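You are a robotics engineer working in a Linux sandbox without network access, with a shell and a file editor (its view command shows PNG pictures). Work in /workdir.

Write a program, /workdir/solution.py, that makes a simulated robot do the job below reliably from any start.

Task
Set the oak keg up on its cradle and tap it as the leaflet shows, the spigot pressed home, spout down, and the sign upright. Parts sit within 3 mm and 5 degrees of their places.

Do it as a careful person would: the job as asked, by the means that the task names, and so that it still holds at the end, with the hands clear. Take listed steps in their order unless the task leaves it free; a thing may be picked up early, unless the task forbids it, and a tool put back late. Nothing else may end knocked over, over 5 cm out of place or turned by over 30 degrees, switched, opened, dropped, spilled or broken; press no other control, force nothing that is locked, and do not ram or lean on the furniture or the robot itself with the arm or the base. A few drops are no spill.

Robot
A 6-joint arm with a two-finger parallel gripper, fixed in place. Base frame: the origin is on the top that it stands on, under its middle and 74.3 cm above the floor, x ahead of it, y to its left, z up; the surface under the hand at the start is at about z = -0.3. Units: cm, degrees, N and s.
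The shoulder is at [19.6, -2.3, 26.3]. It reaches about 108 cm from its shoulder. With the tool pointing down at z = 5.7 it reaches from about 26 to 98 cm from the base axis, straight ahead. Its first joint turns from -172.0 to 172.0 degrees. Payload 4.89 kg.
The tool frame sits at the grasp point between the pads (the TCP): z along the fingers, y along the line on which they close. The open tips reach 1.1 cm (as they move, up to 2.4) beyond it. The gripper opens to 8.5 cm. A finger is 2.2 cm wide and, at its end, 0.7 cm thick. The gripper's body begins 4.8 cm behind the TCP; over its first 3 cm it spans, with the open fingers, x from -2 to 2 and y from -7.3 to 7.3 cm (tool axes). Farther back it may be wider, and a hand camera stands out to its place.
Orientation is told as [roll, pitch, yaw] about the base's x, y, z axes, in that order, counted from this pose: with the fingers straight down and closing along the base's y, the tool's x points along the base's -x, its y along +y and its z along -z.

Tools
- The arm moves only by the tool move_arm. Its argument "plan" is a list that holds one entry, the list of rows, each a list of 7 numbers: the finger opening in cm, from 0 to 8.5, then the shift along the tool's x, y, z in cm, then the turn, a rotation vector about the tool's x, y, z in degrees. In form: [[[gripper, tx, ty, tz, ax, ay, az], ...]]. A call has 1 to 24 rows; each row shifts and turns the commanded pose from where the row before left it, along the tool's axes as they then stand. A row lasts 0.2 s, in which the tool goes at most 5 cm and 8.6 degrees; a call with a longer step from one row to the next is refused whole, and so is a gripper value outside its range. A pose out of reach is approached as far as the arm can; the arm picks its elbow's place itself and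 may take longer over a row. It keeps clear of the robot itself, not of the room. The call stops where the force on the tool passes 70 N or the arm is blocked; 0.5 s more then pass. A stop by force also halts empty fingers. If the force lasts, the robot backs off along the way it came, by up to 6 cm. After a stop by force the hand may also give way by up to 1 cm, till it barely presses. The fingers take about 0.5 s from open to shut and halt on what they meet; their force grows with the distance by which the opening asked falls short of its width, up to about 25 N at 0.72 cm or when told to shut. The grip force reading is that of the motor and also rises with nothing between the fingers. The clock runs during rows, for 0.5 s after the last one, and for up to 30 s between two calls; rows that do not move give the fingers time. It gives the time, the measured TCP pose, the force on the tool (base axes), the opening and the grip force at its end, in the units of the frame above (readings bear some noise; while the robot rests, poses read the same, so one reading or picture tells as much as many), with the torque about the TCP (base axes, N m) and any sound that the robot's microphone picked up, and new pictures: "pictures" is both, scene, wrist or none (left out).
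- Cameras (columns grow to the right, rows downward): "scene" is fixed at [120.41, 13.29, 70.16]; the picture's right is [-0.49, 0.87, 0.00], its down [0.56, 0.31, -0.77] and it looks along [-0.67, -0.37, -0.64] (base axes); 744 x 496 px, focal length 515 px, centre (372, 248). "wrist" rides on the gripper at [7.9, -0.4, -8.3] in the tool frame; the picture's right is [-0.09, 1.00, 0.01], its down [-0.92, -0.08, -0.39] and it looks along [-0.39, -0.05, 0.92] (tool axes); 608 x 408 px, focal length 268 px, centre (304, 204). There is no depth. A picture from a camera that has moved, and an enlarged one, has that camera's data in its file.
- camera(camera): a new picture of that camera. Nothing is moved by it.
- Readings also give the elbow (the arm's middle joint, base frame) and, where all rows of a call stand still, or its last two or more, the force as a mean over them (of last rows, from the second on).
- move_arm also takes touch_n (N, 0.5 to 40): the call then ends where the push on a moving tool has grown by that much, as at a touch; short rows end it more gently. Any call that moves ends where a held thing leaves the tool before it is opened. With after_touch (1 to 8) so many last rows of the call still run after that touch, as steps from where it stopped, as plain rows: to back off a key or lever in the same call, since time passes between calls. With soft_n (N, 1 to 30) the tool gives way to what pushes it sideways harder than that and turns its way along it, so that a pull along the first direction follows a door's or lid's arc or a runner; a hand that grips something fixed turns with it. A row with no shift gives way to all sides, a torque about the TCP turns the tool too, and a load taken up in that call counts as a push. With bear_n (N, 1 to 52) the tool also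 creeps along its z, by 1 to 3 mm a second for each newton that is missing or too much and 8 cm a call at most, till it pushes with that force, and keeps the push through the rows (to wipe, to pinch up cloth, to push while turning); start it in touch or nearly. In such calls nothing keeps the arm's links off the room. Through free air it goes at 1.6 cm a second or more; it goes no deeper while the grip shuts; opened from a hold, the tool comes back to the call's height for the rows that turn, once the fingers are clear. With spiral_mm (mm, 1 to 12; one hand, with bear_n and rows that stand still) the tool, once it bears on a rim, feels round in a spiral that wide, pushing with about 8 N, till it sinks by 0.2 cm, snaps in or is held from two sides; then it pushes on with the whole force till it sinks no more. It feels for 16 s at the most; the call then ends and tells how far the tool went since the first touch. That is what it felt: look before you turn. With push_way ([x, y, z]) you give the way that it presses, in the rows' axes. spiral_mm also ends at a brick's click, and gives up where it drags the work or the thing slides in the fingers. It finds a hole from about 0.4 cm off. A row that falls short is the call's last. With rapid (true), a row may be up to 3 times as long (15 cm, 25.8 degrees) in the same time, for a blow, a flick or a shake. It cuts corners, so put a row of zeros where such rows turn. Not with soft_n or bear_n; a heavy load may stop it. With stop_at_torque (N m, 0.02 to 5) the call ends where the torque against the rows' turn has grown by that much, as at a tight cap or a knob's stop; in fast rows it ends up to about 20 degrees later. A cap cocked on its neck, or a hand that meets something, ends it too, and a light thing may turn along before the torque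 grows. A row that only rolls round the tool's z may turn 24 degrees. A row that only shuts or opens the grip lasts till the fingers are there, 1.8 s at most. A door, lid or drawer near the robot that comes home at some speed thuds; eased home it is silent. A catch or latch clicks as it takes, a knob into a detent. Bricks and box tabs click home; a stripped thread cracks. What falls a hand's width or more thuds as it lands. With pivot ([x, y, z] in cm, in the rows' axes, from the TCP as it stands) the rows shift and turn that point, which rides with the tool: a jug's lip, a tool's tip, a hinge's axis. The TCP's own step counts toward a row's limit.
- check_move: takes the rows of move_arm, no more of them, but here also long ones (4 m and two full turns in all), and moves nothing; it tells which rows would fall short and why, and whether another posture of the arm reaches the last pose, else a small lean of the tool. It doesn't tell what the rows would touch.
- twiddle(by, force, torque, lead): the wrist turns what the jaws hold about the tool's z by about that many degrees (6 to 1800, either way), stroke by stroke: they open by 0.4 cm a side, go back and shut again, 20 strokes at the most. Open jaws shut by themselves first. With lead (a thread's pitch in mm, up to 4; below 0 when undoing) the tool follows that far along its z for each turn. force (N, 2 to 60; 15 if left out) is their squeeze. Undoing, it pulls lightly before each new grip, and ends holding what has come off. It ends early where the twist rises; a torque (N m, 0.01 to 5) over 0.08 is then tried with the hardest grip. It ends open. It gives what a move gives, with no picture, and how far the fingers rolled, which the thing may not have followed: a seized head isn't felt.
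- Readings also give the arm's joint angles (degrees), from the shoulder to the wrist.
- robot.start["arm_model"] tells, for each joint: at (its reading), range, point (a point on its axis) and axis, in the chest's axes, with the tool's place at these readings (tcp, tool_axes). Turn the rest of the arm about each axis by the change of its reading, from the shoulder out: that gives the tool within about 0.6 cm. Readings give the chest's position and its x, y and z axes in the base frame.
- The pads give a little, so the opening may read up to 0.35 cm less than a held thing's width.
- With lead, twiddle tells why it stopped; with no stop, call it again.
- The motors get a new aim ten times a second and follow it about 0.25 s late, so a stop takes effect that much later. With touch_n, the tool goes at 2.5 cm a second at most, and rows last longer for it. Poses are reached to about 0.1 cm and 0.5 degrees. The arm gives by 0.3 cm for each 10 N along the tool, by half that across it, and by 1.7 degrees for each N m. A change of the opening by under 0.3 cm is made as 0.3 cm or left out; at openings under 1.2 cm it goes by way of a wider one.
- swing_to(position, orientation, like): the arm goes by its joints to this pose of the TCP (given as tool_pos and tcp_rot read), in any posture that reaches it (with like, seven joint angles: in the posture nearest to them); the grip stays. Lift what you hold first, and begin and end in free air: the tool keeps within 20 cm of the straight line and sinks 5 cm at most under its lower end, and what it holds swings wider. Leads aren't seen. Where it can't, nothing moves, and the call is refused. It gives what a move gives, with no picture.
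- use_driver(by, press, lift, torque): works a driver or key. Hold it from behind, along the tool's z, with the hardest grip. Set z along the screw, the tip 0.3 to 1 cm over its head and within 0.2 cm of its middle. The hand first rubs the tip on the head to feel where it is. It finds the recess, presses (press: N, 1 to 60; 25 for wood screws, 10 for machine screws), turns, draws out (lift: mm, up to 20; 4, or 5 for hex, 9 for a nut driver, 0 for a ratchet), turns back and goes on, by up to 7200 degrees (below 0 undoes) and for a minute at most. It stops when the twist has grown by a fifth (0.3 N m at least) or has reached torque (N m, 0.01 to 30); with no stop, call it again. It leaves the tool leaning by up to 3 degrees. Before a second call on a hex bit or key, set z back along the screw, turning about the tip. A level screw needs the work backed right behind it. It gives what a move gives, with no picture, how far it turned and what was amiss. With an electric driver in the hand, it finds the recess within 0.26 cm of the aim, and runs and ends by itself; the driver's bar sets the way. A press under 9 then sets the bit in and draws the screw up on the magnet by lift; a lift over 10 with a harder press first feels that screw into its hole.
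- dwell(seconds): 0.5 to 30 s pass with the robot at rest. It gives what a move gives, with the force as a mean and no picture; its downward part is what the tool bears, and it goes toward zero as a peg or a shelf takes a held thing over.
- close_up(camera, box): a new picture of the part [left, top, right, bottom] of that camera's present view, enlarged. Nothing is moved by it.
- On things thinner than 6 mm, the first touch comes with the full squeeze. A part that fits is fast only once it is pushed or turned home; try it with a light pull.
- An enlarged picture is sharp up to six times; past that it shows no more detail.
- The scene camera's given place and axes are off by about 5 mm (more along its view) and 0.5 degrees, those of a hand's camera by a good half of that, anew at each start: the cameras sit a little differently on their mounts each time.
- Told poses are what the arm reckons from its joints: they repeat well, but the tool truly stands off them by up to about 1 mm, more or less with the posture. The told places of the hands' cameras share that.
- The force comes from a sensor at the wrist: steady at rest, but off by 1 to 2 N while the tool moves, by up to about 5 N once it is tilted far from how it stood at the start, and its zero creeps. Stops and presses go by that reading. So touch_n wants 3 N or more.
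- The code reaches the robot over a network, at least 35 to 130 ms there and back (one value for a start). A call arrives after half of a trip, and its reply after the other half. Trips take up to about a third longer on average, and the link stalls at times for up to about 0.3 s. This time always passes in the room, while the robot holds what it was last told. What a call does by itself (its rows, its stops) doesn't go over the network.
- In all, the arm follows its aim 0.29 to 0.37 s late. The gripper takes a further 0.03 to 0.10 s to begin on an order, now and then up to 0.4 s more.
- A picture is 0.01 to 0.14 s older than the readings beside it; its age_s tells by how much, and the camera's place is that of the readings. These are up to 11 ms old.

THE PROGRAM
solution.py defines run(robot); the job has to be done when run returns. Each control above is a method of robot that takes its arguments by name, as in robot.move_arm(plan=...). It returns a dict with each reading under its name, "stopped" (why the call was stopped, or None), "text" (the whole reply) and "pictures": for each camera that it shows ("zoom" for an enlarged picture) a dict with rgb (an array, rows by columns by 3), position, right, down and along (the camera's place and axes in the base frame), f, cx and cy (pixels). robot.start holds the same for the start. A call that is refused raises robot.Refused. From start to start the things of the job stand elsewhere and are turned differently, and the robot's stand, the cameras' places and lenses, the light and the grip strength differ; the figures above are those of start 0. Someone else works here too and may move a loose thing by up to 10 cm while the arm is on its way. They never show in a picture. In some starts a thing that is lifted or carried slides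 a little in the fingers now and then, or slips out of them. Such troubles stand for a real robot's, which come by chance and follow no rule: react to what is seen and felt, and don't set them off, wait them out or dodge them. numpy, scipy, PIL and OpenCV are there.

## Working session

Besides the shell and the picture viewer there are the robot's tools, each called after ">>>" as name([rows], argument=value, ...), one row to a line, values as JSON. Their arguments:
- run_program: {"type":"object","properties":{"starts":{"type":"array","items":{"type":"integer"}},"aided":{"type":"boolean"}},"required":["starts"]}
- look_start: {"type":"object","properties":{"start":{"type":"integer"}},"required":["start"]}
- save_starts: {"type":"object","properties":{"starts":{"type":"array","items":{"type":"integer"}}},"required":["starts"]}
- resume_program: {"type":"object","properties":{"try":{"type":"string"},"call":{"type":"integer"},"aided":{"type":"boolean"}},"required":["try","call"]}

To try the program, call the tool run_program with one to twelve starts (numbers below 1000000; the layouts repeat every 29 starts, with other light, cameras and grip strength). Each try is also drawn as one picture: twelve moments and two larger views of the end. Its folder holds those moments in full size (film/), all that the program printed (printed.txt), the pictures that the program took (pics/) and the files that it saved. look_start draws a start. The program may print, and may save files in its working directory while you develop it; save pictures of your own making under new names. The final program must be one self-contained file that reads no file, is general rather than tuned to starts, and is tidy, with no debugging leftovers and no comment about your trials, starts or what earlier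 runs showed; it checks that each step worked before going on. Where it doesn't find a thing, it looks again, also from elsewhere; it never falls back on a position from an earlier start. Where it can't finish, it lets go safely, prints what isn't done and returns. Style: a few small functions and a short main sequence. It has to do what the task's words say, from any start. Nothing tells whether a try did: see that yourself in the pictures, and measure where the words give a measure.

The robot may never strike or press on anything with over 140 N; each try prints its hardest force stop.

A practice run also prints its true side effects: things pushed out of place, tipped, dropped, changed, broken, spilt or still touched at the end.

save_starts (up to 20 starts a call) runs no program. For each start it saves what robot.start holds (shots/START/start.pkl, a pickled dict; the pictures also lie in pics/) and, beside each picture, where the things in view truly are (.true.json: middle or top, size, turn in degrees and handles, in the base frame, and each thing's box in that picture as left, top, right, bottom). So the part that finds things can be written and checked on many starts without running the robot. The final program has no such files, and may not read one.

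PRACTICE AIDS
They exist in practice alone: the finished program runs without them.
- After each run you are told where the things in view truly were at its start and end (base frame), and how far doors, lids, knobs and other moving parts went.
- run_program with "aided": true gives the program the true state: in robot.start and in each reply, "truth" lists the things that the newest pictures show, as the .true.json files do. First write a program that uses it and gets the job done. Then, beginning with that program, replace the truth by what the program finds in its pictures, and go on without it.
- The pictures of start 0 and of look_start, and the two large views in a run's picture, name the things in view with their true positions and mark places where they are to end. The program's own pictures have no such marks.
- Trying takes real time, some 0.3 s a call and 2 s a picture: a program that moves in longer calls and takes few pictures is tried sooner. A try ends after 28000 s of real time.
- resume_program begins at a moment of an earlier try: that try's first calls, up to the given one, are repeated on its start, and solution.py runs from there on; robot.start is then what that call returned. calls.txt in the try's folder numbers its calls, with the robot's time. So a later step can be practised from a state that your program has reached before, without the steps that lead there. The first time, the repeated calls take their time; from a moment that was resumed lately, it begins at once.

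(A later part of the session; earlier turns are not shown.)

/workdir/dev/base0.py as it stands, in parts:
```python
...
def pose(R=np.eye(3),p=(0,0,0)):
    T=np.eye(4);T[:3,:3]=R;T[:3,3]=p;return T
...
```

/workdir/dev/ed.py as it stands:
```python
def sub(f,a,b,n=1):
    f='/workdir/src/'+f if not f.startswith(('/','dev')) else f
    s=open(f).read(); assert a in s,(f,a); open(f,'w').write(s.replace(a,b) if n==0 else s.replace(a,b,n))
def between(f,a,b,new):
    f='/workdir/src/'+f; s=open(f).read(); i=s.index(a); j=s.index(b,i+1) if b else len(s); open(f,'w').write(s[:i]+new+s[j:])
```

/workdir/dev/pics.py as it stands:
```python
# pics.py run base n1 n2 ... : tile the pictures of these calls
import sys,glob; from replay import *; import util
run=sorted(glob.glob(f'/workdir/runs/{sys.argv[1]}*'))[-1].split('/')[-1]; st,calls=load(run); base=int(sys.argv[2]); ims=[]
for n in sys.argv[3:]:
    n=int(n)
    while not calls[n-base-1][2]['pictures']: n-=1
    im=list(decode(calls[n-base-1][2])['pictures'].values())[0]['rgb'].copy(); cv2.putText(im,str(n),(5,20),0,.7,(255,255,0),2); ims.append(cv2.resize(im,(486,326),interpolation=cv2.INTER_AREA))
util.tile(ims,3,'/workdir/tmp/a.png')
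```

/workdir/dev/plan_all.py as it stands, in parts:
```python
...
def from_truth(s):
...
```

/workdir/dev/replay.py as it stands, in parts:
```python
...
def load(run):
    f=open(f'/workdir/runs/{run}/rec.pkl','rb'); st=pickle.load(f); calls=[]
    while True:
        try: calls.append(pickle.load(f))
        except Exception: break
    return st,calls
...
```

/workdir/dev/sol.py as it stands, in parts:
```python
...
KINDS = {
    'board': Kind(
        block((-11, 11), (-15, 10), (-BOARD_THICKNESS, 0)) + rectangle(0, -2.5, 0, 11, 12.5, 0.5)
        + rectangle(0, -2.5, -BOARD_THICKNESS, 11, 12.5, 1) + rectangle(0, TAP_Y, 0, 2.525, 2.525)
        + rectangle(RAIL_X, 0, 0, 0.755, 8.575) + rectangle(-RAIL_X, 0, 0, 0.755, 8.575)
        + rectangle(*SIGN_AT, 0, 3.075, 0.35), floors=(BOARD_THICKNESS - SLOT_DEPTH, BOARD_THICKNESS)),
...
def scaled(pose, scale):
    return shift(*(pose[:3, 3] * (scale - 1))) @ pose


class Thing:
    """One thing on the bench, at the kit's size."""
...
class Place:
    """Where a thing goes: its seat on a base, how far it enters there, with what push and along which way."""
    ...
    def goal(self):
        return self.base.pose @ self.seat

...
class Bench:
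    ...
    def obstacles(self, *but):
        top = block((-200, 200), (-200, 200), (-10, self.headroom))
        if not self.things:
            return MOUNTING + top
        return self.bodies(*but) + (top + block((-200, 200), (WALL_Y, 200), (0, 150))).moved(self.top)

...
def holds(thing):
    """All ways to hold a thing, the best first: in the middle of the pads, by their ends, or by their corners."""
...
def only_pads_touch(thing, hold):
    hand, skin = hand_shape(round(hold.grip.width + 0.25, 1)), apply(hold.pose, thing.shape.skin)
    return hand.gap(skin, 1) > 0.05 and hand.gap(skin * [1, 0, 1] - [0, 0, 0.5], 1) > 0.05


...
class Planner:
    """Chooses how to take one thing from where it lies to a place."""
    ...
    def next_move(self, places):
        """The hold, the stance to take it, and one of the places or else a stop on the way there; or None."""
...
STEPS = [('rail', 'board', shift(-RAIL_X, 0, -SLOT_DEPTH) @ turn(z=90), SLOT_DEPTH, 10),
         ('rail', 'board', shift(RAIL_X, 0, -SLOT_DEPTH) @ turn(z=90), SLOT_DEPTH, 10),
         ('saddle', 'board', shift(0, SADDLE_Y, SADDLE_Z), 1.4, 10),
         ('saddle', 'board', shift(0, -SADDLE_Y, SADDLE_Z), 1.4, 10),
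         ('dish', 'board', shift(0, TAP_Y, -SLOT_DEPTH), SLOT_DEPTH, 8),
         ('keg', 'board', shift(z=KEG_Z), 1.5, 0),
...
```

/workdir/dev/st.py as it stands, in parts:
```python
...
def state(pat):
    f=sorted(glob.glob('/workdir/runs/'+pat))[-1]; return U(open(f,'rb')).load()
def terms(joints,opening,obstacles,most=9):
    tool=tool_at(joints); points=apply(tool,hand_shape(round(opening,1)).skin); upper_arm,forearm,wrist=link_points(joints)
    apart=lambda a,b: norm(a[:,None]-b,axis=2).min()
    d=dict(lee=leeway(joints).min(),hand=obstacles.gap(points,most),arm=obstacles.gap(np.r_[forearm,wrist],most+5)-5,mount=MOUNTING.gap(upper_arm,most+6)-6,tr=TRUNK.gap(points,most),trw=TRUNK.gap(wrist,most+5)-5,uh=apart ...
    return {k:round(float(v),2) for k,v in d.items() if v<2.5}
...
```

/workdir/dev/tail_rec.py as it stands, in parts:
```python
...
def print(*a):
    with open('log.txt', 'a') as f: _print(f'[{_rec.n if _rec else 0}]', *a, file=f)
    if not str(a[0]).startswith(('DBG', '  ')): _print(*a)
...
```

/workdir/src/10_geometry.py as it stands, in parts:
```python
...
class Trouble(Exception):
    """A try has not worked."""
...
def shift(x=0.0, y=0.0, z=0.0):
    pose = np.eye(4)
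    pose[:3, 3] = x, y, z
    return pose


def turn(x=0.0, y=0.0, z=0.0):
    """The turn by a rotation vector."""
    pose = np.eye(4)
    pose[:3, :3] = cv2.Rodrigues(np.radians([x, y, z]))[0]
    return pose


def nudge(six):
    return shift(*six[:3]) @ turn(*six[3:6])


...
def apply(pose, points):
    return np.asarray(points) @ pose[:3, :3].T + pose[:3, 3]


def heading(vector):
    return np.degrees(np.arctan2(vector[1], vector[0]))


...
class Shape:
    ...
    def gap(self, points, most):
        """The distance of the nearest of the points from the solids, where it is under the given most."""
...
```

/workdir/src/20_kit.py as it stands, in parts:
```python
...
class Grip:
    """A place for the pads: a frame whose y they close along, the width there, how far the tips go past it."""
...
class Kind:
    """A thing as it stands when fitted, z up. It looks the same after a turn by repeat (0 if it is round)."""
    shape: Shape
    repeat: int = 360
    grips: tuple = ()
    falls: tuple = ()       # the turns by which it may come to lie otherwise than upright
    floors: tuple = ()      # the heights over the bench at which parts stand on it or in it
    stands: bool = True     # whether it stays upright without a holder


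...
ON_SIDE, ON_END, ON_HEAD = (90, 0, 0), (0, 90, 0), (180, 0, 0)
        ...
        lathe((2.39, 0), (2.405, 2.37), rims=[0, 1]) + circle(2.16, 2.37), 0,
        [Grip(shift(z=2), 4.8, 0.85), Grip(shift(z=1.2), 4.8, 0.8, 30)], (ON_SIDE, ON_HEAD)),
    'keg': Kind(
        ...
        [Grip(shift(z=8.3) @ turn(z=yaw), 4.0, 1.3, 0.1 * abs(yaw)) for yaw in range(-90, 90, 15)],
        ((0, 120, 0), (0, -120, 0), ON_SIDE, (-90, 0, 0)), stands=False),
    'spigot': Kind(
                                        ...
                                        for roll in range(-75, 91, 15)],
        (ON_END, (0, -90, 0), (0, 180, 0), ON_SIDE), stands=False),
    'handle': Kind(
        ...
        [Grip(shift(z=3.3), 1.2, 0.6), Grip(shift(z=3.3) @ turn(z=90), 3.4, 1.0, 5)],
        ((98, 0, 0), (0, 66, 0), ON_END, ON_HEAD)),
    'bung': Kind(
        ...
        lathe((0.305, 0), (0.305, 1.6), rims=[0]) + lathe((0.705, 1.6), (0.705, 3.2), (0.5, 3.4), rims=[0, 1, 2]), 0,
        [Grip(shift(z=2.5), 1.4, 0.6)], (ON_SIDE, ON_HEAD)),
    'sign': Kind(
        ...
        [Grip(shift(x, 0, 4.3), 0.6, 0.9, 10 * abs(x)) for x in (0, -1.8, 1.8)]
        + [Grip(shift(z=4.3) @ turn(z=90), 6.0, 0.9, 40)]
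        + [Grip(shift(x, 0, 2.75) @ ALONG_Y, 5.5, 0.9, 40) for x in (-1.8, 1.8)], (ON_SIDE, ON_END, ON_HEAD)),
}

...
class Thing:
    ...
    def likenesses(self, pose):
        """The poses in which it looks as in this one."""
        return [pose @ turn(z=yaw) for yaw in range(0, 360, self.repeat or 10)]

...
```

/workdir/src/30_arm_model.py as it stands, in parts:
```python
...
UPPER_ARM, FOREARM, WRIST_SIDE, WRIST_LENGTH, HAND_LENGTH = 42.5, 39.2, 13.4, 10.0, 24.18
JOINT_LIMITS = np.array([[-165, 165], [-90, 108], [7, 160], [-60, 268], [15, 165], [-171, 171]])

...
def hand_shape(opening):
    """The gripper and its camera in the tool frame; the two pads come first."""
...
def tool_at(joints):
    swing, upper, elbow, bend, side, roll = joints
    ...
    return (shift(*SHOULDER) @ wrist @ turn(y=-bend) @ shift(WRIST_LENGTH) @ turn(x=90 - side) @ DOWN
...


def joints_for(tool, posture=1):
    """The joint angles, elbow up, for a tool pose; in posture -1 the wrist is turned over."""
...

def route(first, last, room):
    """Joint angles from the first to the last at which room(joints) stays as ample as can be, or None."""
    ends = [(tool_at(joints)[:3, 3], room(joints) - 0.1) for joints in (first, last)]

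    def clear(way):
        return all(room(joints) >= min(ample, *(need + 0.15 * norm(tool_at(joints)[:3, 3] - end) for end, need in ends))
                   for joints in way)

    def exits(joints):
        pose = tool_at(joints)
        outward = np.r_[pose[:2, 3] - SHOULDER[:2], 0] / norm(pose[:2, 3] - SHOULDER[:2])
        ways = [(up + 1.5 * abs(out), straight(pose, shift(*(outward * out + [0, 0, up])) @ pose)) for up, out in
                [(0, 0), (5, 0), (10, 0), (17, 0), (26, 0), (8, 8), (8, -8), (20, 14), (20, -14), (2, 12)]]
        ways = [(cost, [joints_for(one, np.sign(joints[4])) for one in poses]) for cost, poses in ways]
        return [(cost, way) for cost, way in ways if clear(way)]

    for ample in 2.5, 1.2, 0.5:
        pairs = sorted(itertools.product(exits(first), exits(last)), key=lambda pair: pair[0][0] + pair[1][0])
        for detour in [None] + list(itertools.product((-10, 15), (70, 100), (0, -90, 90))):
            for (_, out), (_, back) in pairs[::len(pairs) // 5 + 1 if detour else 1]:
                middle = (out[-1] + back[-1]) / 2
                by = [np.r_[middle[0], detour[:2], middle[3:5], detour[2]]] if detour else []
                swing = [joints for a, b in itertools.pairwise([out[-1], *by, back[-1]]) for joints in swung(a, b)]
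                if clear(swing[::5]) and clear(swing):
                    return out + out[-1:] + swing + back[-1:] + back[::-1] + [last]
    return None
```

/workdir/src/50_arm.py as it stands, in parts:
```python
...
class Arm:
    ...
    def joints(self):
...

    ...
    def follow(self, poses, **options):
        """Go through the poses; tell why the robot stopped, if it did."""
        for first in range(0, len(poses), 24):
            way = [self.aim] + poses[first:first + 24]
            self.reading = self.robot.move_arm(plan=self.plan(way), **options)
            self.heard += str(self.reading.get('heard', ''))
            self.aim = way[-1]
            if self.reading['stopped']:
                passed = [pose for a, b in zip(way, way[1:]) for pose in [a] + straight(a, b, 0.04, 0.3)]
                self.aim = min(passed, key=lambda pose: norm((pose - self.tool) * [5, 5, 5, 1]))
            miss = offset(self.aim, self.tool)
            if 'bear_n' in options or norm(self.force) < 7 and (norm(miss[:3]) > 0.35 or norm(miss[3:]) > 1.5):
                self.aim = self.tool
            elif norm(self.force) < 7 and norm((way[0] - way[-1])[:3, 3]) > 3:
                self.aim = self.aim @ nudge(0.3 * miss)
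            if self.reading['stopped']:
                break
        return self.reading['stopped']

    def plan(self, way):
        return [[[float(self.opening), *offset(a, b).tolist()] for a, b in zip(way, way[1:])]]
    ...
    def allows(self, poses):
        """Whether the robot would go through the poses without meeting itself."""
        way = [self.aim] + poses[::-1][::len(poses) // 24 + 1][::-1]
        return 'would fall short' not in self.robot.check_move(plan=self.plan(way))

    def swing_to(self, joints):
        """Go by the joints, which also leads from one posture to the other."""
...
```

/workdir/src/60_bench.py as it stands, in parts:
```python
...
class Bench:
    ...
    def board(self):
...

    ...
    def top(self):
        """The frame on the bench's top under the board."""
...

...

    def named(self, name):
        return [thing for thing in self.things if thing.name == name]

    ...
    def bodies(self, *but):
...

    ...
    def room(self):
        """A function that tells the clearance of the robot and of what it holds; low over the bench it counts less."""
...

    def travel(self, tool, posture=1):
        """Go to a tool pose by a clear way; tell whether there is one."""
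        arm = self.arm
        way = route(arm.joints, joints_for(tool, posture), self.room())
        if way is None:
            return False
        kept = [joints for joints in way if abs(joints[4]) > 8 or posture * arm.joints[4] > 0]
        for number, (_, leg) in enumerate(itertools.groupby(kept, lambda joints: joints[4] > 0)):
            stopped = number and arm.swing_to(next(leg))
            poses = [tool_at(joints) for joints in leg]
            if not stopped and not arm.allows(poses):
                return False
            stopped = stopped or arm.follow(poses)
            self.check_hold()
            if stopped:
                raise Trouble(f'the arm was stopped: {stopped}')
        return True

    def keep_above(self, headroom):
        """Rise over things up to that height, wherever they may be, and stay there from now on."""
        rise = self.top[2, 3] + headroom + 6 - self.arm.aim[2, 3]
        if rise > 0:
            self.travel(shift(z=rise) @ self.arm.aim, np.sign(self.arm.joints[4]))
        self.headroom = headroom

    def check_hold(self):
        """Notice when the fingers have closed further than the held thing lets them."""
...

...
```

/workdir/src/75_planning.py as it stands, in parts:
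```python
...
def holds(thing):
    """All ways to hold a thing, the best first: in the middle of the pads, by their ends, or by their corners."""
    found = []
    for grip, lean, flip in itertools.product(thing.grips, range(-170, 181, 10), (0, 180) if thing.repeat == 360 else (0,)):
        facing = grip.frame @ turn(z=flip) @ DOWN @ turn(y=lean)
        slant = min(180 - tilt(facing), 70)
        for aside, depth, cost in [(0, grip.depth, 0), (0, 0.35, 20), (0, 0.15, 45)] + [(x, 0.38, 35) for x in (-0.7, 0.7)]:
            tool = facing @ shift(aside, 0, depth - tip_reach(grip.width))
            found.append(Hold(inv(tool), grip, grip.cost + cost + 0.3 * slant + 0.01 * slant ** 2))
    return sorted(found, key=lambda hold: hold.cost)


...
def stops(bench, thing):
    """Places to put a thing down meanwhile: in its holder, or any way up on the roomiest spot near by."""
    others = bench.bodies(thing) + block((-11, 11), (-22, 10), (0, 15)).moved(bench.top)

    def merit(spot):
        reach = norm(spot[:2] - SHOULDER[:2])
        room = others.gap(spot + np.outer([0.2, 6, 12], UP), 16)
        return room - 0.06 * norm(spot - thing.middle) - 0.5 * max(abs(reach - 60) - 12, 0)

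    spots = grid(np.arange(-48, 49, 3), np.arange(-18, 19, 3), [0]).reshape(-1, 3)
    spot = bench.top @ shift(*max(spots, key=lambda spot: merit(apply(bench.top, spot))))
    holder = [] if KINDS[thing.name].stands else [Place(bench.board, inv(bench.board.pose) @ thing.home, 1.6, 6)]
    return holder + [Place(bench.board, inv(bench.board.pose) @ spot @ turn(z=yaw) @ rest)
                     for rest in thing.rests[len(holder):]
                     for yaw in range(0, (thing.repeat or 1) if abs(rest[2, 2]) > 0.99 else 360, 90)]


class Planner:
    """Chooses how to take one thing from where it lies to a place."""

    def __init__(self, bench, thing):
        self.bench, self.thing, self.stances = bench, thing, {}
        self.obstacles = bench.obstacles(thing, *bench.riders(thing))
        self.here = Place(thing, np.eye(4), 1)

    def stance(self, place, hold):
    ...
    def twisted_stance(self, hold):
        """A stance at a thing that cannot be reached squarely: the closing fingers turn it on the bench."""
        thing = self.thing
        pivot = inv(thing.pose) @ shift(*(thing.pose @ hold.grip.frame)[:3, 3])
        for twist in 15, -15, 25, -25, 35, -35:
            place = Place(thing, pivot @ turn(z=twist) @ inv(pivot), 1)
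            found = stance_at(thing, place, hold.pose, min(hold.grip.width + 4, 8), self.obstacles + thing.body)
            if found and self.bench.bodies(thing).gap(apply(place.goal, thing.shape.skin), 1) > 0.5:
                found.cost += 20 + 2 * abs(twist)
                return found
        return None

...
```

```bash
cd /workdir && W=170 ./L 020_start8 | awk -F'[][]' '$2>=395' | head -70; ls runs/020_start8 | head -50; cat dev/replay.py
```

```text
[395] before spigot [-0.08 -0.02 0. 0.09 0.06 0.01] 0.94 lean 3 cost 15 5
[397] grip 2.36 2.37 [-0.22 -0.56 0.46] None
[400] hold [-0.04 0.04 0.07 -0.71 -0.11 0.82] 0.84 0.85
[405] there is no way to put the spigot there
[413] hold [0.02 0.02 -0.02 -0.28 0.16 -0.06] 0.79 0.76
[413] base [-0.04 -0.05 -0. -0. 0. 0.] 0.11
[414] over [-0.04 -0.09 2.3 -0. 0.06 -0.24] [-0.4 0.2 0.2]
[416] hold [0.03 -0.01 0.01 0.27 -0.1 -0.12] 0.8 0.8
[416] base [-0.04 -0.05 -0. -0. -0. 0.] 0.07
[418] over [0.02 -0.08 1.87 0.27 -0.07 0.14] [-0.1 -0.1 0.2]
[419] down [0.03 0.06 0.04 0.27 -0.07 0.14] [-0.1 -0.4 0.6]
[427] seen spigot [0.07 0.05 0.07 -2.71 0.06 0.02] 0.95
[427] inspected spigot [0.07 0.07 0.1 -2.44 -0.01 0.16]
[427] ==== spigot [28.11 28.26 5.73]
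[430] neighbour handle 0.43
[431] before spigot [-0.11 0. -0. 0.01 0.06 -0.07] 0.94 lean 6 cost 30 4
[433] grip 2.36 2.37 [-0.35 -0.18 0.77] None
[436] hold [-0.04 0.01 0.02 -0.15 -0.02 0.09] 0.84 0.82
[441] there is no way to put the spigot there
[449] hold [-0.02 0.03 -0.02 0.01 -0.15 0.15] 0.82 0.8
[449] base [-0.06 -0.06 0. 0. -0. 0.03] 0.11
[450] over [0.07 -0.18 2.34 0.12 -0.19 -0.12] [-0.1 -0.2 0.3]
[452] hold [0.02 -0.04 0. 0.05 -0.12 -0.1] 0.82 0.84
[452] base [-0.06 -0.07 -0. -0. -0. 0.02] 0.09
[454] over [0.02 -0.09 1.91 -0.12 0.28 -0.2] [-0.2 -0.1 0.4]
[455] down [0.05 0.05 0.04 -0.12 0.28 -0.2] [0.2 -0.4 0.4]
[463] seen spigot [0. -0.08 0.13 0.04 0.06 -0.05] 0.94
[463] inspected spigot [-0.01 -0.1 0.17 -0.08 0.34 -0.23]
[463] ==== spigot [27.95 28.04 3.35]
[466] neighbour handle 0.37
[467] before spigot [0.01 0.04 -0.09 -0.01 -0.06 0.02] 0.94 lean 3 cost 35 0
[469] grip 2.36 2.37 [0.21 -0.25 0.38] None
[472] hold [-0.04 -0.01 -0.01 0.18 0.08 0.16] 0.84 0.85
[477] there is no way to put the spigot there
[485] hold [-0.01 0.02 -0.02 0.14 -0.03 0.05] 0.8 0.79
[485] base [-0.05 -0.07 -0. 0. -0. 0.02] 0.12
[486] over [-0.05 -0.13 2.3 0.13 0.13 -0.02] [-0.4 0.1 0.3]
[488] hold [0.04 -0.02 -0.05 -0.14 0.16 0.04] 0.85 0.84
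[488] base [-0.04 -0.07 -0. -0. -0. 0.] 0.07
[490] over [0.01 -0.13 1.86 -0. 0.28 0.04] [-0.3 -0.3 0.]
[491] down [-0.02 0.02 -0. -0. 0.28 0.04] [-0.1 -0.1 1.]
[499] seen spigot [-0.06 -0.06 0.26 -0.36 0.01 0.07] 0.9
[499] inspected spigot [-0.12 -0.1 0.26 -0.36 0.3 0.12]
[499] ==== spigot [27.86 27.96 3.64]
[502] neighbour handle 0.38
[503] before spigot [0.09 0.03 -0.19 0.09 0.01 0.02] 0.94 lean 4 cost 45 0
[505] grip 2.36 2.37 [-0.32 0.03 0.64] None
[508] hold [-0.01 0.02 -0.02 0.27 0.23 -0.08] 0.79 0.83
[513] there is no way to put the spigot there
[521] hold [-0.03 0.03 -0. -0.13 0.07 0.13] 0.8 0.8
[521] base [-0.05 -0.06 -0. 0. -0. 0.02] 0.11
[522] over [-0. -0.1 2.23 0.17 0.13 -0.03] [-0.4 -0.4 -0.2]
[524] hold [0.03 -0.01 -0.01 0.03 0.07 0.04] 0.82 0.85
[524] base [-0.06 -0.07 -0. 0. -0. 0.02] 0.09
[526] over [-0. -0.06 1.89 0.2 0.2 -0.] [-0.7 -1. 0.4]
[527] down [0.04 0.06 0.05 0.2 0.2 -0.] [-0.1 -0.7 1.4]
[535] seen spigot [0.04 0.05 0.04 -1.69 -0.24 0.14] 0.94
[535] inspected spigot [0.02 0.04 0.09 -1.49 -0.04 0.16]
[535] ==== spigot [28.07 28.19 4.8]
[538] neighbour handle 0.46
[539] before spigot [-0.09 -0.02 -0.02 -0.04 0.07 -0.11] 0.93 lean 5 cost 50 0
[541] grip 2.36 2.37 [-0.81 -0.25 1.97] None
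[544] hold [-0.03 0.04 0.02 -0.16 0.32 -0.2] 0.84 0.82
[549] there is no way to put the spigot there
[557] hold [-0. 0.01 -0.01 0.43 -0.05 0.02] 0.79 0.81
[557] base [-0.05 -0.05 0. 0. -0. 0.02] 0.12
[558] over [-0.05 -0.14 2.26 0.25 0.19 -0.16] [-0.5 -0.7 1.]
[560] hold [0. -0.02 -0. -0.29 -0.02 0.1] 0.82 0.83
[560] base [-0.06 -0.05 0. 0. -0. 0.03] 0.08
[561] over [-0.04 -0.14 1.84 -0.05 0.17 -0.06] [-0.1 -0.6 0.4]
calls.txt
film
film.png
log.txt
pics
printed.txt
rec.pkl
solution.py
state_207_rail.pkl
state_238_rail.pkl
state_269_saddle.pkl
state_298_saddle.pkl
state_330_dish.pkl
state_361_keg.pkl
state_391_spigot.pkl
state_427_spigot.pkl
state_463_spigot.pkl
state_499_spigot.pkl
state_535_spigot.pkl
state_570_spigot.pkl
state_606_spigot.pkl
state_633_spigot.pkl
state_669_spigot.pkl
state_706_spigot.pkl
state_743_spigot.pkl
state_782_spigot.pkl
import pickle, cv2, sys, numpy as np
sys.path.insert(0,'/workdir/dev')
def load(run):
    f=open(f'/workdir/runs/{run}/rec.pkl','rb'); st=pickle.load(f); calls=[]
    while True:
        try: calls.append(pickle.load(f))
        except Exception: break
    return st,calls
def decode(q):
    r=dict(q); r['pictures']={k:dict(p,rgb=cv2.imdecode(p['rgb'],1)) for k,p in q['pictures'].items()}; return r
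class End(Exception): pass
class Fake:
    class Refused(Exception): pass
    def __init__(s,run): s.start,s.calls=load(run); s.n=0
    def __getattr__(s,name):
        def call(**kw):
            if s.n>=len(s.calls): raise End()
            nm,k,q=s.calls[s.n]; s.n+=1
            if nm!=name: raise End(f'call {s.n}: {name} instead of {nm}')
            return decode(q)
        return call
```

```bash
cd /workdir && W=170 ./L 020_start10 | awk -F'[][]' '$2>=280' | head -70; ls runs/020_start10; cat dev/util.py
```

```text
[285] register [-0.01 0.01 0.02 0. 0. 0.02] 0.85
[289] register [-0.01 0.06 0.01 0. 0. -0.06] 0.82
[289] seen saddle [0.07 0. -0.16 0.07 0.13 0.05] 0.91
[289] inspected saddle [0.06 0.03 -0.1 0.22 -0. 0.03]
[289] ==== dish [15.15 15.16 0.21]
[293] before dish [0. 0. 0. 0.04 -0.11 0.29] 0.92 lean 10 cost 19 0
[295] grip 4.49 4.51 [-0.02 -0.36 1.22] None
[298] hold [0.01 0.01 0.01 -0.21 -0.27 -0.01] 0.83 0.89
[300] STOP stopped in row 12: the held thing left the tool; the commanded pose is now the measured one
[300] the dish has slipped out
[304] register [-0.08 0.03 0.05 0. 0. 0.04] 0.87
[308] register [-0.02 0.09 0.03 0. 0. -0.06] 0.82
[308] seen dish [-0.21 -0.02 -0.04 0.89 -4. -0.02] 0.12
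[331] seen dish [0.04 0.03 -0.06 -0.23 -0.32 -1.01] 0.92
[331] found dish [0.51 0.4 0.13 0.06] 0.92 [42.11 -20.36 0.76] 0.5
[331] ==== dish [11.9 11.91 0.51]
[335] before dish [0.02 -0.03 -0.01 0.02 -0.15 -0.36] 0.89 lean 1 cost 15 0
[337] grip 0.0 4.51 [-0.03 -0.72 1.23] None
[339] the fingers did not get the dish
[347] seen dish [0. -0. 0. -0. 0. -0.] 0.0
[370] seen dish [-0.04 -0.05 0.04 -0.74 1.61 -2.34] 0.86
[370] found dish [0.43 0.4 0.02 0.02] 0.86 [38.98 -28.47 0.87] 179.4
[370] ==== dish [19.02 22.37 179.61]
[370] Traceback (most recent call last):
[370] real 475 s, robot 360 s, cpu 110
calls.txt
film
film.png
log.txt
pics
printed.txt
rec.pkl
solution.py
state_159_rail.pkl
state_192_rail.pkl
state_224_saddle.pkl
state_256_saddle.pkl
state_289_dish.pkl
state_331_dish.pkl
state_370_dish.pkl
import numpy as np, cv2, pickle, json
from scipy.spatial.transform import Rotation as Rot
np.set_printoptions(precision=3,suppress=True,linewidth=200)
def pose(R=np.eye(3),p=(0,0,0)):
    T=np.eye(4);T[:3,:3]=R;T[:3,3]=p;return T
def rv(v): return Rot.from_rotvec(v,degrees=True).as_matrix()
def campose(p): return pose(np.array([p['right'],p['down'],p['along']]).T,p['position'])
def proj(p,P,C=None):
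    C=campose(p) if C is None else C
    q=(np.asarray(P,float)-C[:3,3])@C[:3,:3]
    return q[...,:2]/q[...,2:]*p['f']+[p['cx'],p['cy']]
def ortho(p,F,xr,yr,res,C=None,grid=10):
    xs=np.arange(xr[0],xr[1],res);ys=np.arange(yr[1],yr[0],-res)
    X,Y=np.meshgrid(xs,ys);P=F[:3,3]+X[...,None]*F[:3,0]+Y[...,None]*F[:3,1]
    u=(proj(p,P,C)-.5).astype(np.float32)
    im=cv2.remap(p['rgb'],u[...,0],u[...,1],cv2.INTER_LINEAR)
    if grid:
        o=im.copy()
        for x in np.arange(np.ceil(xr[0]/grid)*grid,xr[1],grid):
            c=int(round((x-xr[0])/res));cv2.line(o,(c,0),(c,9999),(255,255,0),1);cv2.putText(im,'%g'%x,(c+1,10),0,.35,(255,255,255));cv2.putText(o,'%g'%x,(c+1,10),0,.35,(255,255,255))
        for y in np.arange(np.ceil(yr[0]/grid)*grid,yr[1],grid):
            c=int(round((yr[1]-y)/res));cv2.line(o,(0,c),(9999,c),(255,255,0),1);cv2.putText(im,'%g'%y,(1,c-1),0,.35,(255,255,255));cv2.putText(o,'%g'%y,(1,c-1),0,.35,(255,255,255))
        im=cv2.addWeighted(im,.75,o,.25,0)
    return im
def tile(ims,cols,out):
    h=max(i.shape[0] for i in ims);w=max(i.shape[1] for i in ims);rows=-(-len(ims)//cols)
    M=np.zeros((h*rows,w*cols,3),np.uint8)
    for k,i in enumerate(ims):
        if i.ndim==2:i=np.dstack([i]*3)
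        M[k//cols*h:k//cols*h+i.shape[0],k%cols*w:k%cols*w+i.shape[1]]=i
    cv2.imwrite(out,M[...,::-1])
def start(s): return pickle.load(open(f'/workdir/shots/{s}/start.pkl','rb'))
def truth(s):
    T=json.load(open(f'/workdir/shots/{s}/pics/000_scene.true.json'))['things']
    for t in json.load(open(f'/workdir/shots/{s}/pics/000_wrist.true.json'))['things']:
        if not any(t['centre']==u['centre'] for u in T):T.append(t)
    return T
def tri(obs):
    A=np.zeros((3,3));b=np.zeros(3)
    for p,u in obs:
        C=campose(p);d=C[:3,:3]@[(u[0]-p['cx'])/p['f'],(u[1]-p['cy'])/p['f'],1];d/=np.linalg.norm(d)
        M=np.eye(3)-np.outer(d,d);A+=M;b+=M@C[:3,3]
    return np.linalg.solve(A,b)
```

```bash
cd /workdir && cat > tmp/q.py <<'E'
from st import *
st,calls=load('020_start10')
last=None
for n,(nm,kw,r) in enumerate(calls,1):
    if n>285 and 'truth' in r:
        T=r['truth']
        T=T if isinstance(T,list) else sum([v['things'] if isinstance(v,dict) else v for v in T.values()],[])
        for t in T:
            if 'dish' in t['name']:
                s=str({k:v for k,v in t.items() if k not in('box','name')})
                if s!=last: print(n,s); last=s
st,calls=load('020_start8')
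for n in range(400,407):
    nm,kw,r=calls[n-1]; print(n,nm,r.get('joint angles'),r['text'][:700] if nm=='check_move' else r.get('stopped')) if isinstance(r,dict) else print(n,nm,r)
E
PYTHONPATH=dev python3 tmp/q.py; cd dev; python3 pics.py 020_start10 0 327 331 335 366 370 343
```

```text
Traceback (most recent call last):
  File "/workdir/tmp/q.py", line 1, in <module>
    from st import *
  File "/workdir/dev/st.py", line 4, in <module>
    import sol
  File "/workdir/dev/sol.py", line 11, in <module>
    import cv2
ModuleNotFoundError: No module named 'cv2'
```

```bash
cd /workdir && echo $PYTHONPATH; cat > P <<'E'
#!/bin/bash
OMP_NUM_THREADS=1 PYTHONPATH=$PYTHONPATH:/workdir/dev exec timeout ${T:-560} python3 "$@"
E
chmod +x P; ./P tmp/q.py
```

```text
286 {'centre': [38.0, -13.0, 0.8], 'size': [4.5, 4.5, 2.2], 'yaw': -98.0, 'tilt': 0, 'foot_top_z': [-0.3, 2.0]}
295 {'centre': [38.0, -12.9, 0.8], 'size': [4.5, 4.5, 2.2], 'yaw': -98.0, 'tilt': 0, 'foot_top_z': [-0.3, 2.0]}
296 {'centre': [38.0, -13.0, 4.0], 'size': [4.5, 4.5, 2.2], 'yaw': -98.0, 'tilt': 0, 'foot_top_z': [2.9, 5.1]}
300 {'centre': [42.0, -20.3, 0.9], 'size': [4.5, 4.5, 2.2], 'yaw': -109.0, 'tilt': 0, 'foot_top_z': [-0.3, 2.0]}
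301 {'centre': [42.0, -20.3, 0.8], 'size': [4.5, 4.5, 2.2], 'yaw': -109.0, 'tilt': 0, 'foot_top_z': [-0.3, 2.0]}
336 {'centre': [38.9, -28.4, 0.8], 'size': [4.5, 4.5, 2.2], 'yaw': -107.0, 'tilt': 0, 'foot_top_z': [-0.3, 2.0]}
400 close_up None None
401 check_move None every row is in reach
402 move_arm [-58.6, 3.9, 0.0, 125.7, 65.5, 29.7, -2.4] None
403 move_arm [-63.6, 1.8, 0.0, 127.8, 44.8, 8.6, 13.3] None
404 swing_to [-67.6, -0.1, 0.0, 129.5, 27.6, -8.9, 26.5] None
405 check_move None would fall short: row 12, 13, 14, 15 (row 12: the arm would meet the robot's body; short by 1.0 cm and 3.0 degrees; another posture of the arm reaches the last pose)
406 check_move None every row is in reach
```

View /workdir/tmp/a.png

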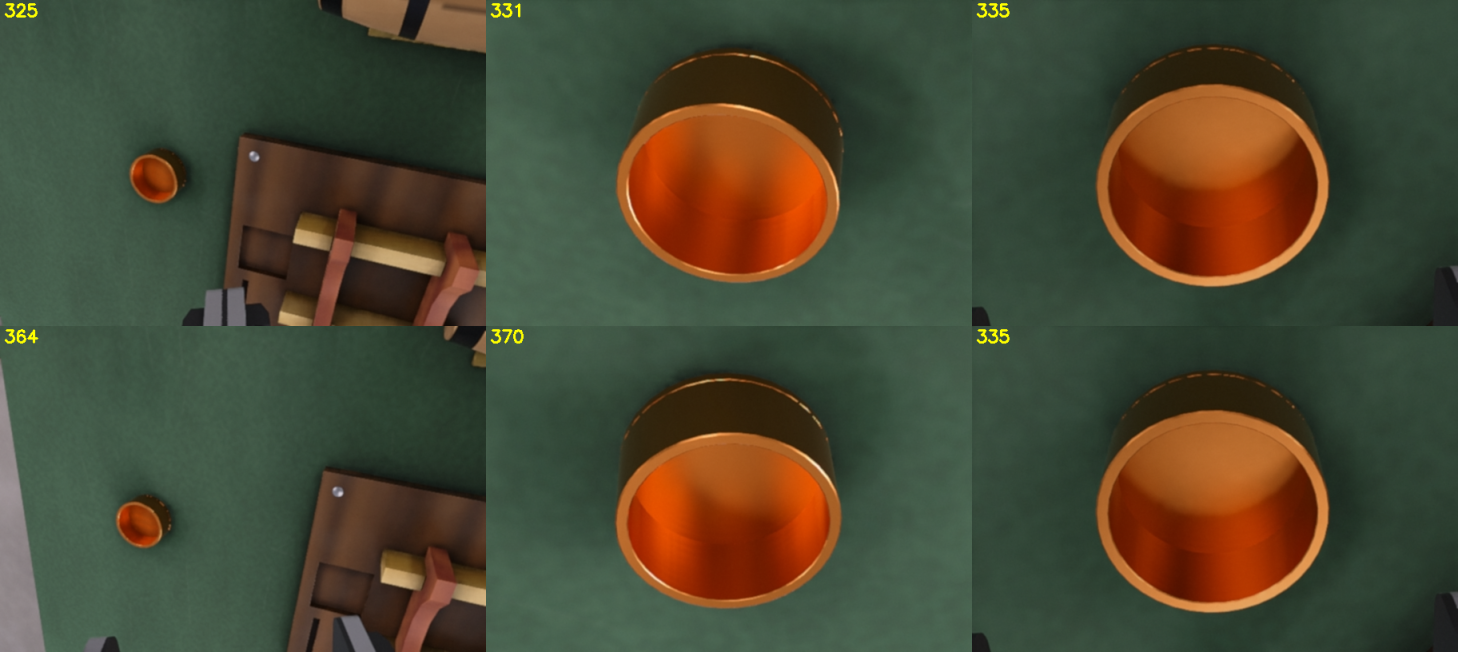

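```bash
cd /workdir && cat > tmp/q.py <<'E'
from st import *
def rows(run,n,b):
    st,calls=load(run)
    k=n-1
    while 'tool_pos' not in calls[k-1][2]: k-=1
    b.arm.reading=calls[k-1][2]; p=b.arm.tool; print(run,n,calls[n-1][0],b.arm.reading['joint angles'],calls[n-1][2]['text'][:200] if calls[n-1][0]=='check_move' else calls[n-1][2]['joint angles'])
    for i,r in enumerate(calls[n-1][1]['plan'][0],1):
        p=p@nudge(r[1:]); j=joints_for(p,-1); print(i,p[:3,3].round(1),j.round(0),terms(j,2.4,b.obstacles()), '| other',joints_for(p,1).round(0))
b=state('020_start8/state_391*')
rows('020_start8',405,b)
for run in '019_start8','017_start8':
  st,calls=load(run)
  for n,(nm,kw,r) in enumerate(calls,1):
    if nm=='check_move' and 'every' not in r['text'] : print(run,n,r['text'][:220])
    elif 'joint angles' in r and r['joint angles'][5]<12 and nm!='camera' and nm!='close_up': print(run,n,nm,r['joint angles'],r['tool_pos'],r['stopped'])
E
./P tmp/q.py | cut -c1-230 | head -90
```

```text
020_start8 405 check_move [-67.6, -0.1, 0.0, 129.5, 27.6, -8.9, 26.5] would fall short: row 12, 13, 14, 15 (row 12: the arm would meet the robot's body; short by 1.0 cm and 3.0 degrees; another posture of the arm reaches the last 
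1 [ 51.9 -17.7  32.3] [-69.  -1. 130.  21. -16.  32.] {'lee': 0.89} | other [ -69.   28.  147.  246.   16. -148.]
2 [ 50.7 -20.   30.9] [-71.  -1. 131.  14. -23.  38.] {} | other [ -71.   25.  151.  241.   23. -142.]
3 [ 48.9 -21.8  29.1] [-73.  -2. 132.   8. -30.  43.] {} | other [ -73.   21.  155.  234.   30. -137.]
4 [ 46.6 -23.1  27. ] [-74.  -3. 132.   1. -37.  48.] {} | other [ -74.   16.  158.  225.   37. -132.]
5 [ 43.8 -23.8  24.9] [-76.  -3. 133.  -6. -44.  54.] {} | other [ -76.    8.  161.  213.   44. -126.]
6 [ 40.7 -23.8  22.9] [-77.  -4. 133. -13. -51.  59.] {} | other [ -77.   -2.  163.  199.   51. -121.]
7 [ 37.2 -23.1  21.1] [-79.  -5. 134. -20. -58.  64.] {} | other [ -79.  -14.  164.  181.   58. -116.]
8 [ 33.5 -21.8  19.7] [-81.  -6. 135. -27. -65.  70.] {} | other [ -81.  -26.  163.  161.   65. -110.]
9 [ 29.8 -20.   18.9] [-82.  -6. 135. -34. -72.  75.] {} | other [ -82.  -37.  162.  142.   72. -105.]
10 [ 26.  -17.6  18.6] [-84.  -7. 136. -41. -79.  80.] {} | other [ -84.  -45.  159.  124.   79. -100.]
11 [ 22.3 -15.   19. ] [-86.  -8. 137. -48. -86.  86.] {'uh': 1.88} | other [-86. -51. 157. 109.  86. -94.]
12 [ 20.5 -13.6  19.5] [-86.  -8. 137. -51. -89.  88.] {'uh': 0.64} | other [-86. -52. 155. 102.  89. -92.]
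13 [ 20.5 -13.6  19.5] [-86.  -8. 137. -51. -89.  88.] {'uh': 0.64} | other [-86. -52. 155. 102.  89. -92.]
14 [ 20.5 -13.6  14.5] [-86.  -1. 141. -40. -89.  88.] {'uh': 1.67} | other [-86. -47. 162. 115.  89. -92.]
15 [ 20.5 -13.6   9.5] [-86.   9. 144. -28. -89.  88.] {} | other [-86. -31. 169. 138.  89. -92.]
019_start8 320 would fall short: row 20, 21, 22 (row 20: the arm would meet the robot's body; short by 0.6 cm and 2.0 degrees; another posture of the arm reaches the last pose)
019_start8 348 move_arm [-75.4, -3.5, 0.0, 132.7, -17.0, -55.8, 64.4] [39.86, -22.76, 21.72] None
019_start8 349 move_arm [-83.0, 9.5, 0.0, 142.5, -28.5, -91.4, 91.5] [20.57, -13.58, 9.49] None
019_start8 351 move_arm [-75.6, 7.4, 0.0, 145.5, -27.8, -91.3, 98.8] [21.72, -9.48, 9.49] None
019_start8 353 move_arm [-73.4, 7.8, 0.0, 144.6, -28.3, -91.3, 101.1] [22.22, -9.41, 9.59] None
019_start8 354 move_arm [-73.4, 7.8, 0.0, 144.6, -28.3, -91.3, 101.1] [22.21, -9.41, 9.59] None
019_start8 355 move_arm [-72.5, 8.1, 0.0, 144.3, -28.4, -91.2, 102.0] [22.46, -9.35, 9.59] None
019_start8 356 move_arm [-71.7, 8.3, 0.0, 144.0, -28.5, -91.2, 102.8] [22.66, -9.28, 9.6] None
019_start8 357 move_arm [-71.1, 8.5, 0.0, 143.6, -28.6, -91.2, 103.4] [22.83, -9.31, 9.6] None
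019_start8 358 move_arm [-71.0, 8.4, 0.0, 143.6, -28.8, -91.2, 103.5] [22.83, -9.32, 9.67] None
019_start8 359 move_arm [-70.2, 8.7, 0.0, 143.3, -28.9, -91.2, 104.3] [23.02, -9.27, 9.69] None
019_start8 360 move_arm [-69.6, 8.9, 0.0, 142.9, -29.0, -91.2, 104.9] [23.22, -9.32, 9.65] None
019_start8 361 move_arm [-68.7, 9.2, 0.0, 142.6, -29.0, -91.2, 105.8] [23.44, -9.25, 9.67] None
019_start8 362 move_arm [-68.2, 9.3, 0.0, 142.5, -29.1, -91.2, 106.4] [23.58, -9.18, 9.65] None
019_start8 363 move_arm [-67.5, 9.6, 0.0, 142.1, -29.2, -91.2, 107.0] [23.78, -9.22, 9.64] None
019_start8 364 move_arm [-66.7, 9.9, 0.0, 141.7, -29.3, -91.1, 107.8] [24.02, -9.17, 9.66] None
019_start8 365 move_arm [-66.1, 10.1, 0.0, 141.4, -29.4, -91.2, 108.4] [24.2, -9.24, 9.64] None
019_start8 366 move_arm [-65.6, 10.2, 0.0, 141.2, -29.5, -91.0, 108.8] [24.4, -9.16, 9.67] None
019_start8 367 move_arm [-66.2, 10.0, 0.0, 141.5, -29.4, -91.0, 108.1] [24.22, -9.19, 9.66] None
019_start8 368 move_arm [-66.2, 10.0, 0.0, 141.5, -29.4, -91.0, 108.6] [24.22, -9.2, 9.66] None
019_start8 369 move_arm [-65.9, 1.4, 0.0, 138.6, -40.8, -91.0, 108.9] [24.32, -9.18, 14.71] None
019_start8 371 move_arm [-77.9, -16.1, 0.0, 133.5, -8.4, -28.2, 40.8] [45.49, -18.55, 34.27] NoneTraceback (most recent call last):
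  File "/workdir/tmp/q.py", line 12, in <module>
    st,calls=load(run)
             ~~~~^^^^^
  File "/workdir/dev/replay.py", line 4, in load
    f=open(f'/workdir/runs/{run}/rec.pkl','rb'); st=pickle.load(f); calls=[]
FileNotFoundError: [Errno 2] No such file or directory: '/workdir/runs/017_start8/rec.pkl'
```

```bash
cd /workdir && cp -r src src_v3 && cat > tmp/e.py <<'E'
from ed import *
sub('30_arm_model.py','[-60, 268]','[-44, 268]')
sub('30_arm_model.py','''def route(first, last, room):
    """Joint angles from the first to the last at which room(joints) stays as ample as can be, or None."""''','''def routes(first, last, room):
    """Ways from the first joint angles to the last, first those on which room(joints) stays most ample."""''')
sub('30_arm_model.py','''                    return out + out[-1:] + swing + back[-1:] + back[::-1] + [last]
    return None
''','''                    yield out + out[-1:] + swing + back[-1:] + back[::-1] + [last]
''')
between('60_bench.py','    def travel(','    def keep_above','''    def travel(self, tool, posture=1):
        """Go to a tool pose by a clear way, turning the wrist over where need be; tell whether there is one."""
        arm = self.arm
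        turning = posture * arm.joints[4] < 0
        for way in itertools.islice(routes(arm.joints, joints_for(tool, posture), self.room()), 5):
            poses = [tool_at(joints) for joints in way if not turning or posture * joints[4] < -8]
            if arm.allows(poses):
                stopped = arm.follow(poses)
                if turning and not stopped:
                    stopped = arm.swing_to(next(joints for joints in way if posture * joints[4] > 8))
                self.check_hold()
                if stopped:
                    raise Trouble(f'the arm was stopped: {stopped}')
                return not turning or posture * arm.joints[4] > 0 and self.travel(tool, posture)
        return False

''')
sub('50_arm.py',"return 'would fall short' not in","return not poses or 'would fall short' not in")
sub('50_arm.py','''        return self.reading['stopped']

    def plan''','''        return bool(poses) and self.reading['stopped']

    def plan''')
E
./P tmp/e.py; ./build.sh; cat > dev/plan_falls.py <<'E'
# plan_falls.py name starts... : can a fallen part be brought to its place?
from plan_all import *
import plan_all
def setup(s,name):
    b=from_truth(s)
    for nm,base,seat,entry,*how in STEPS:
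        place=Place(b.named(base)[0],scaled(seat,b.scale),entry*b.scale,*how)
        L=[o for o in b.named(nm) if not o.fitted]
        if not L: b.things.append(Thing(nm,b.scale,place.goal)); L=b.things[-1:]
        th=L[0]; th.place=place; th.home=th.pose
        if nm==name and len(L)==1: return b,th
        th.pose=place.goal; th.fitted=True
def rest_no(th,pose): return int(np.argmin([norm(r[2,:3]-pose[2,:3]) if th.repeat else abs(r[2,2]-pose[2,2]) for r in th.rests]))
if __name__=='__main__':
  for name in sys.argv[1].split(','):
    for k in range(len(Thing(name,1).rests)):
        out=[]; t=time.time()
        if k==0 and not KINDS[name].stands: continue
        for s in map(int,sys.argv[2:]):
            b,th=setup(s,name); rng=np.random.default_rng(s+100*k)
            while True:
                p=th.home[:3,3]+rng.random()*(th.place.goal[:3,3]-th.home[:3,3])+rng.normal(size=3)*5
                th.pose=shift(*p[:2],b.top[2,3])@turn(z=rng.random()*360)@th.rests[k]
                if b.bodies(th).gap(apply(th.pose,th.shape.skin),2)>0.5 and abs((inv(b.top)@th.pose)[1,3])<25: break
            path=''
            for i in range(6):
                plan=Planner(b,th).next_move([th.place])
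                if not plan: path+='NONE'; break
                hold,take,place=plan
                if place is th.place: path+=f'G({hold.cost:.0f})'; break
                th.pose=place.goal; path+=f'{rest_no(th,th.pose)}({hold.cost:.0f})'
            out.append(path); holds.cache_clear(); only_pads_touch.cache_clear()
        print(name,k,' '.join(out),f'{time.time()-t:.0f}s',flush=True)
E
(T=570 ./P dev/plan_falls.py dish,bung,peg 0 3 10 > tmp/o1.txt 2>&1 &) ; T=570 ./P dev/plan_falls.py sign,handle,spigot 0 3 10 > tmp/o2.txt 2>&1; cat tmp/o1.txt tmp/o2.txt
```

```text
dish 0 G(0) G(0) G(0) 4s
dish 1 1(70)G(38) G(38) G(75) 89s
dish 2 NONE NONE NONE 59s
bung 0 G(0) G(24) G(0) 5s
bung 1 G(63) G(89) G(63) 36s
bung 2 G(0) G(30) G(63) 16s
bung 3 NONE NONE NONE 84s
peg 0 G(0) G(0) G(0) 3s
peg 1 0(63)G(0) 1(90)G(105) NONE 73s
peg 2 NONE NONE NONE 38s
sign 0 G(0) G(10) G(0) 3s
sign 1 NONE NONE NONE 161s
sign 2 G(10) G(22) G(28) 1s
sign 3 NONE NONE NONE 16s
handle 0 G(9) G(80) G(5) 2s
handle 1 NONE NONE NONE 2s
handle 2 0(4)G(5) 0(35)G(5) 0(85)G(5) 17s
handle 3 2(105)0(4)G(5) 0(45)G(5) 0(105)G(5) 29s
handle 4 NONE NONE NONE 3s
spigot 1 1(190)4(190)0(147)G(0) 4(175)0(93)G(0) 1(175)4(175)0(45)G(0) 270s
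```

```bash
cd /workdir && cat > tmp/q.py <<'E'
from plan_falls import *
from st import terms
b,th=setup(0,'handle'); th.pose=b.top@shift(20,-10)@th.rests[1]
P=Planner(b,th)
for h in holds(th):
    tool=th.pose@inv(h.pose)
    if tool[2,2]<-0.95: print(round(h.cost),h.grip.width,only_pads_touch(th,h),terms(joints_for(tool),h.grip.width,P.obstacles), hand_shape(round(h.grip.width+.25,1)).gap(apply(h.pose,th.shape.skin),1))
print(th.shape.bounds)
E
./P tmp/q.py
```

```text
75 3.1562867215041126 True {'hand': -0.6} 0.1264982373678023
75 3.1562867215041126 True {'hand': -0.45} 0.1264982373678023
75 3.1562867215041126 True {'hand': -0.34} 0.1264982373678023
75 3.1562867215041126 True {'hand': -0.51} 0.1264982373678023
95 3.1562867215041126 True {'hand': -0.05} 0.1264982373678023
95 3.1562867215041126 True {'hand': 0.13} 0.1264982373678023
95 3.1562867215041126 True {'hand': 0.24} 0.1264982373678023
95 3.1562867215041126 True {'hand': 0.06} 0.1264982373678023
110 3.1562867215041126 True {'hand': 0.14} 0.1264982373678023
110 3.1562867215041126 True {'hand': -0.29} 0.1264982373678023
110 3.1562867215041126 True {'hand': 0.19} 0.1264982373678023
110 3.1562867215041126 True {'hand': 0.0} 0.1264982373678023
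110 3.1562867215041126 True {'hand': 0.18} 0.1264982373678023
110 3.1562867215041126 True {'hand': 0.23} 0.1264982373678023
110 3.1562867215041126 True {'hand': -0.12} 0.1264982373678023
110 3.1562867215041126 True {'hand': 0.17} 0.1264982373678023
120 3.1562867215041126 True {'hand': 0.14} 0.1264982373678023
120 3.1562867215041126 True {'hand': 0.33} 0.1264982373678023
120 3.1562867215041126 True {'hand': 0.44} 0.1264982373678023
120 3.1562867215041126 True {'hand': 0.25} 0.1264982373678023
[[[-0.44 -0.44  0.  ]
  [ 0.44  0.44  1.64]]

 [[-0.74 -0.74  1.64]
  [ 0.74  0.74  2.26]]

 [[-1.57 -0.55  2.32]
  [ 1.57  0.55  3.81]]]
```

```bash
cd /workdir && cat > tmp/e.py <<'E'
from ed import *
sub('20_kit.py','''        """The poses in which it looks as in this one."""
        return [pose @ turn(z=yaw) for yaw in range(0, 360, self.repeat or 10)]''','''        """The poses in which it looks as in this one; those of a round thing begin with its y axis level."""
        first = 0 if self.repeat else heading(pose[2])
        return [pose @ turn(z=first + yaw) for yaw in range(0, 360, self.repeat or 15)]''')
sub('20_kit.py','''    stands: bool = True     # whether it stays upright without a holder
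''','''    holder: bool = False    # whether it comes in a holder,
    stands: bool = True     # and whether it stays upright without one
''')
sub('20_kit.py','ON_SIDE, (-90, 0, 0)), stands=False','ON_SIDE, (-90, 0, 0)), holder=True, stands=False')
sub('20_kit.py','ON_SIDE), stands=False','ON_SIDE), holder=True, stands=False')
sub('20_kit.py','(0, 66, 0), ON_END, ON_HEAD))','(0, 66, 0), ON_END, ON_HEAD), holder=True)')
sub('20_kit.py','1.4, 0.6)], (ON_SIDE, ON_HEAD))','1.4, 0.6)], (ON_SIDE, ON_HEAD), holder=True)')
sub('20_kit.py','for x in (-1.8, 1.8)], (ON_SIDE, ON_END, ON_HEAD))','for x in (-1.8, 1.8)],\n        (ON_SIDE, ON_END, ON_HEAD), holder=True)')
sub('20_kit.py','[Grip(shift(z=4.3) @ turn(z=90), 6.0, 0.9, 40)]','[Grip(shift(z=2.75), 0.6, 0.9, 30), Grip(shift(z=4.3) @ turn(z=90), 6.0, 0.9, 40)]')
sub('20_kit.py','[Grip(shift(z=2), 4.8, 0.85), Grip(shift(z=1.2), 4.8, 0.8, 30)]','[Grip(shift(z=z), 4.8, 0.85, cost) for z, cost in ((2, 0), (1.2, 30), (0.4, 30))]')
sub('60_bench.py','''    def named(self''','''    def spot(self, pose, *how):
        """The place for a thing at a fixed pose, reached from above."""
        return Place(self.board, inv(self.board.pose) @ pose, *how)

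    def named(self''')
between('75_planning.py','    holder = []','class Planner','''    kind = KINDS[thing.name]
    holder = [bench.spot(thing.home, 1.6, 6)] if kind.holder else []
    return holder + [bench.spot(spot @ turn(z=yaw) @ rest) for rest in thing.rests[not kind.stands:]
                     for yaw in range(0, (thing.repeat or 1) if abs(rest[2, 2]) > 0.99 else 360, 90)]


''')
sub('75_planning.py','Place(thing, np.eye(4), 1)','bench.spot(thing.pose, 1)')
sub('75_planning.py','''        pivot = inv(thing.pose) @ shift(*(thing.pose @ hold.grip.frame)[:3, 3])''','''        pivot = shift(*(thing.pose @ hold.grip.frame)[:3, 3])''')
sub('75_planning.py','Place(thing, pivot @ turn(z=twist) @ inv(pivot), 1)','self.bench.spot(pivot @ turn(z=twist) @ inv(pivot) @ thing.pose, 1)')
sub('75_planning.py','''        for aside, depth, cost in [(0, grip.depth, 0), (0, 0.35, 20), (0, 0.15, 45)] + [(x, 0.38, 35) for x in (-0.7, 0.7)]:
''','''        for aside, depth, cost in [(0, grip.depth, 0), (0, 0.35, 20), (0, 0.15, 45), (-0.7, 0.38, 35), (0.7, 0.38, 35),
                                   (-0.9, 0.1, 70), (0.9, 0.1, 70)]:
''')
E
./P tmp/e.py; ./build.sh; (T=570 ./P dev/plan_falls.py dish,bung,peg,rail 0 3 10 > tmp/o1.txt 2>&1 &) ; T=570 ./P dev/plan_falls.py sign,handle,spigot 0 3 10 > tmp/o2.txt 2>&1; cat tmp/o1.txt tmp/o2.txt
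```

```text
dish 0 G(0) G(0) G(0) 3s
dish 1 1(70)G(38) G(38) G(75) 108s
dish 2 1(100)G(75) 1(100)G(48) 1(100)G(89) 356s
bung 0 G(0) G(24) G(0) 3s
bung 1 G(63) G(89) G(63) 31s
bung 2 G(0) G(24) G(63) 11s
sign 0 G(0) G(10) G(0) 3s
sign 1 1(155)G(180) 1(180)G(180) G(180) 76s
sign 2 G(10) G(22) G(28) 1s
sign 3 2(100)G(40) 2(100)G(54) 2(90)G(28) 106s
handle 0 G(9) G(80) G(5) 2s
handle 1 G(129) 1(110)G(103) G(115) 8s
handle 2 0(38)G(9) NONE 0(85)G(5) 17s
handle 3 2(105)0(38)G(9) 0(38)G(23) 0(89)G(5) 39s
handle 4 NONE NONE NONE 75s
```

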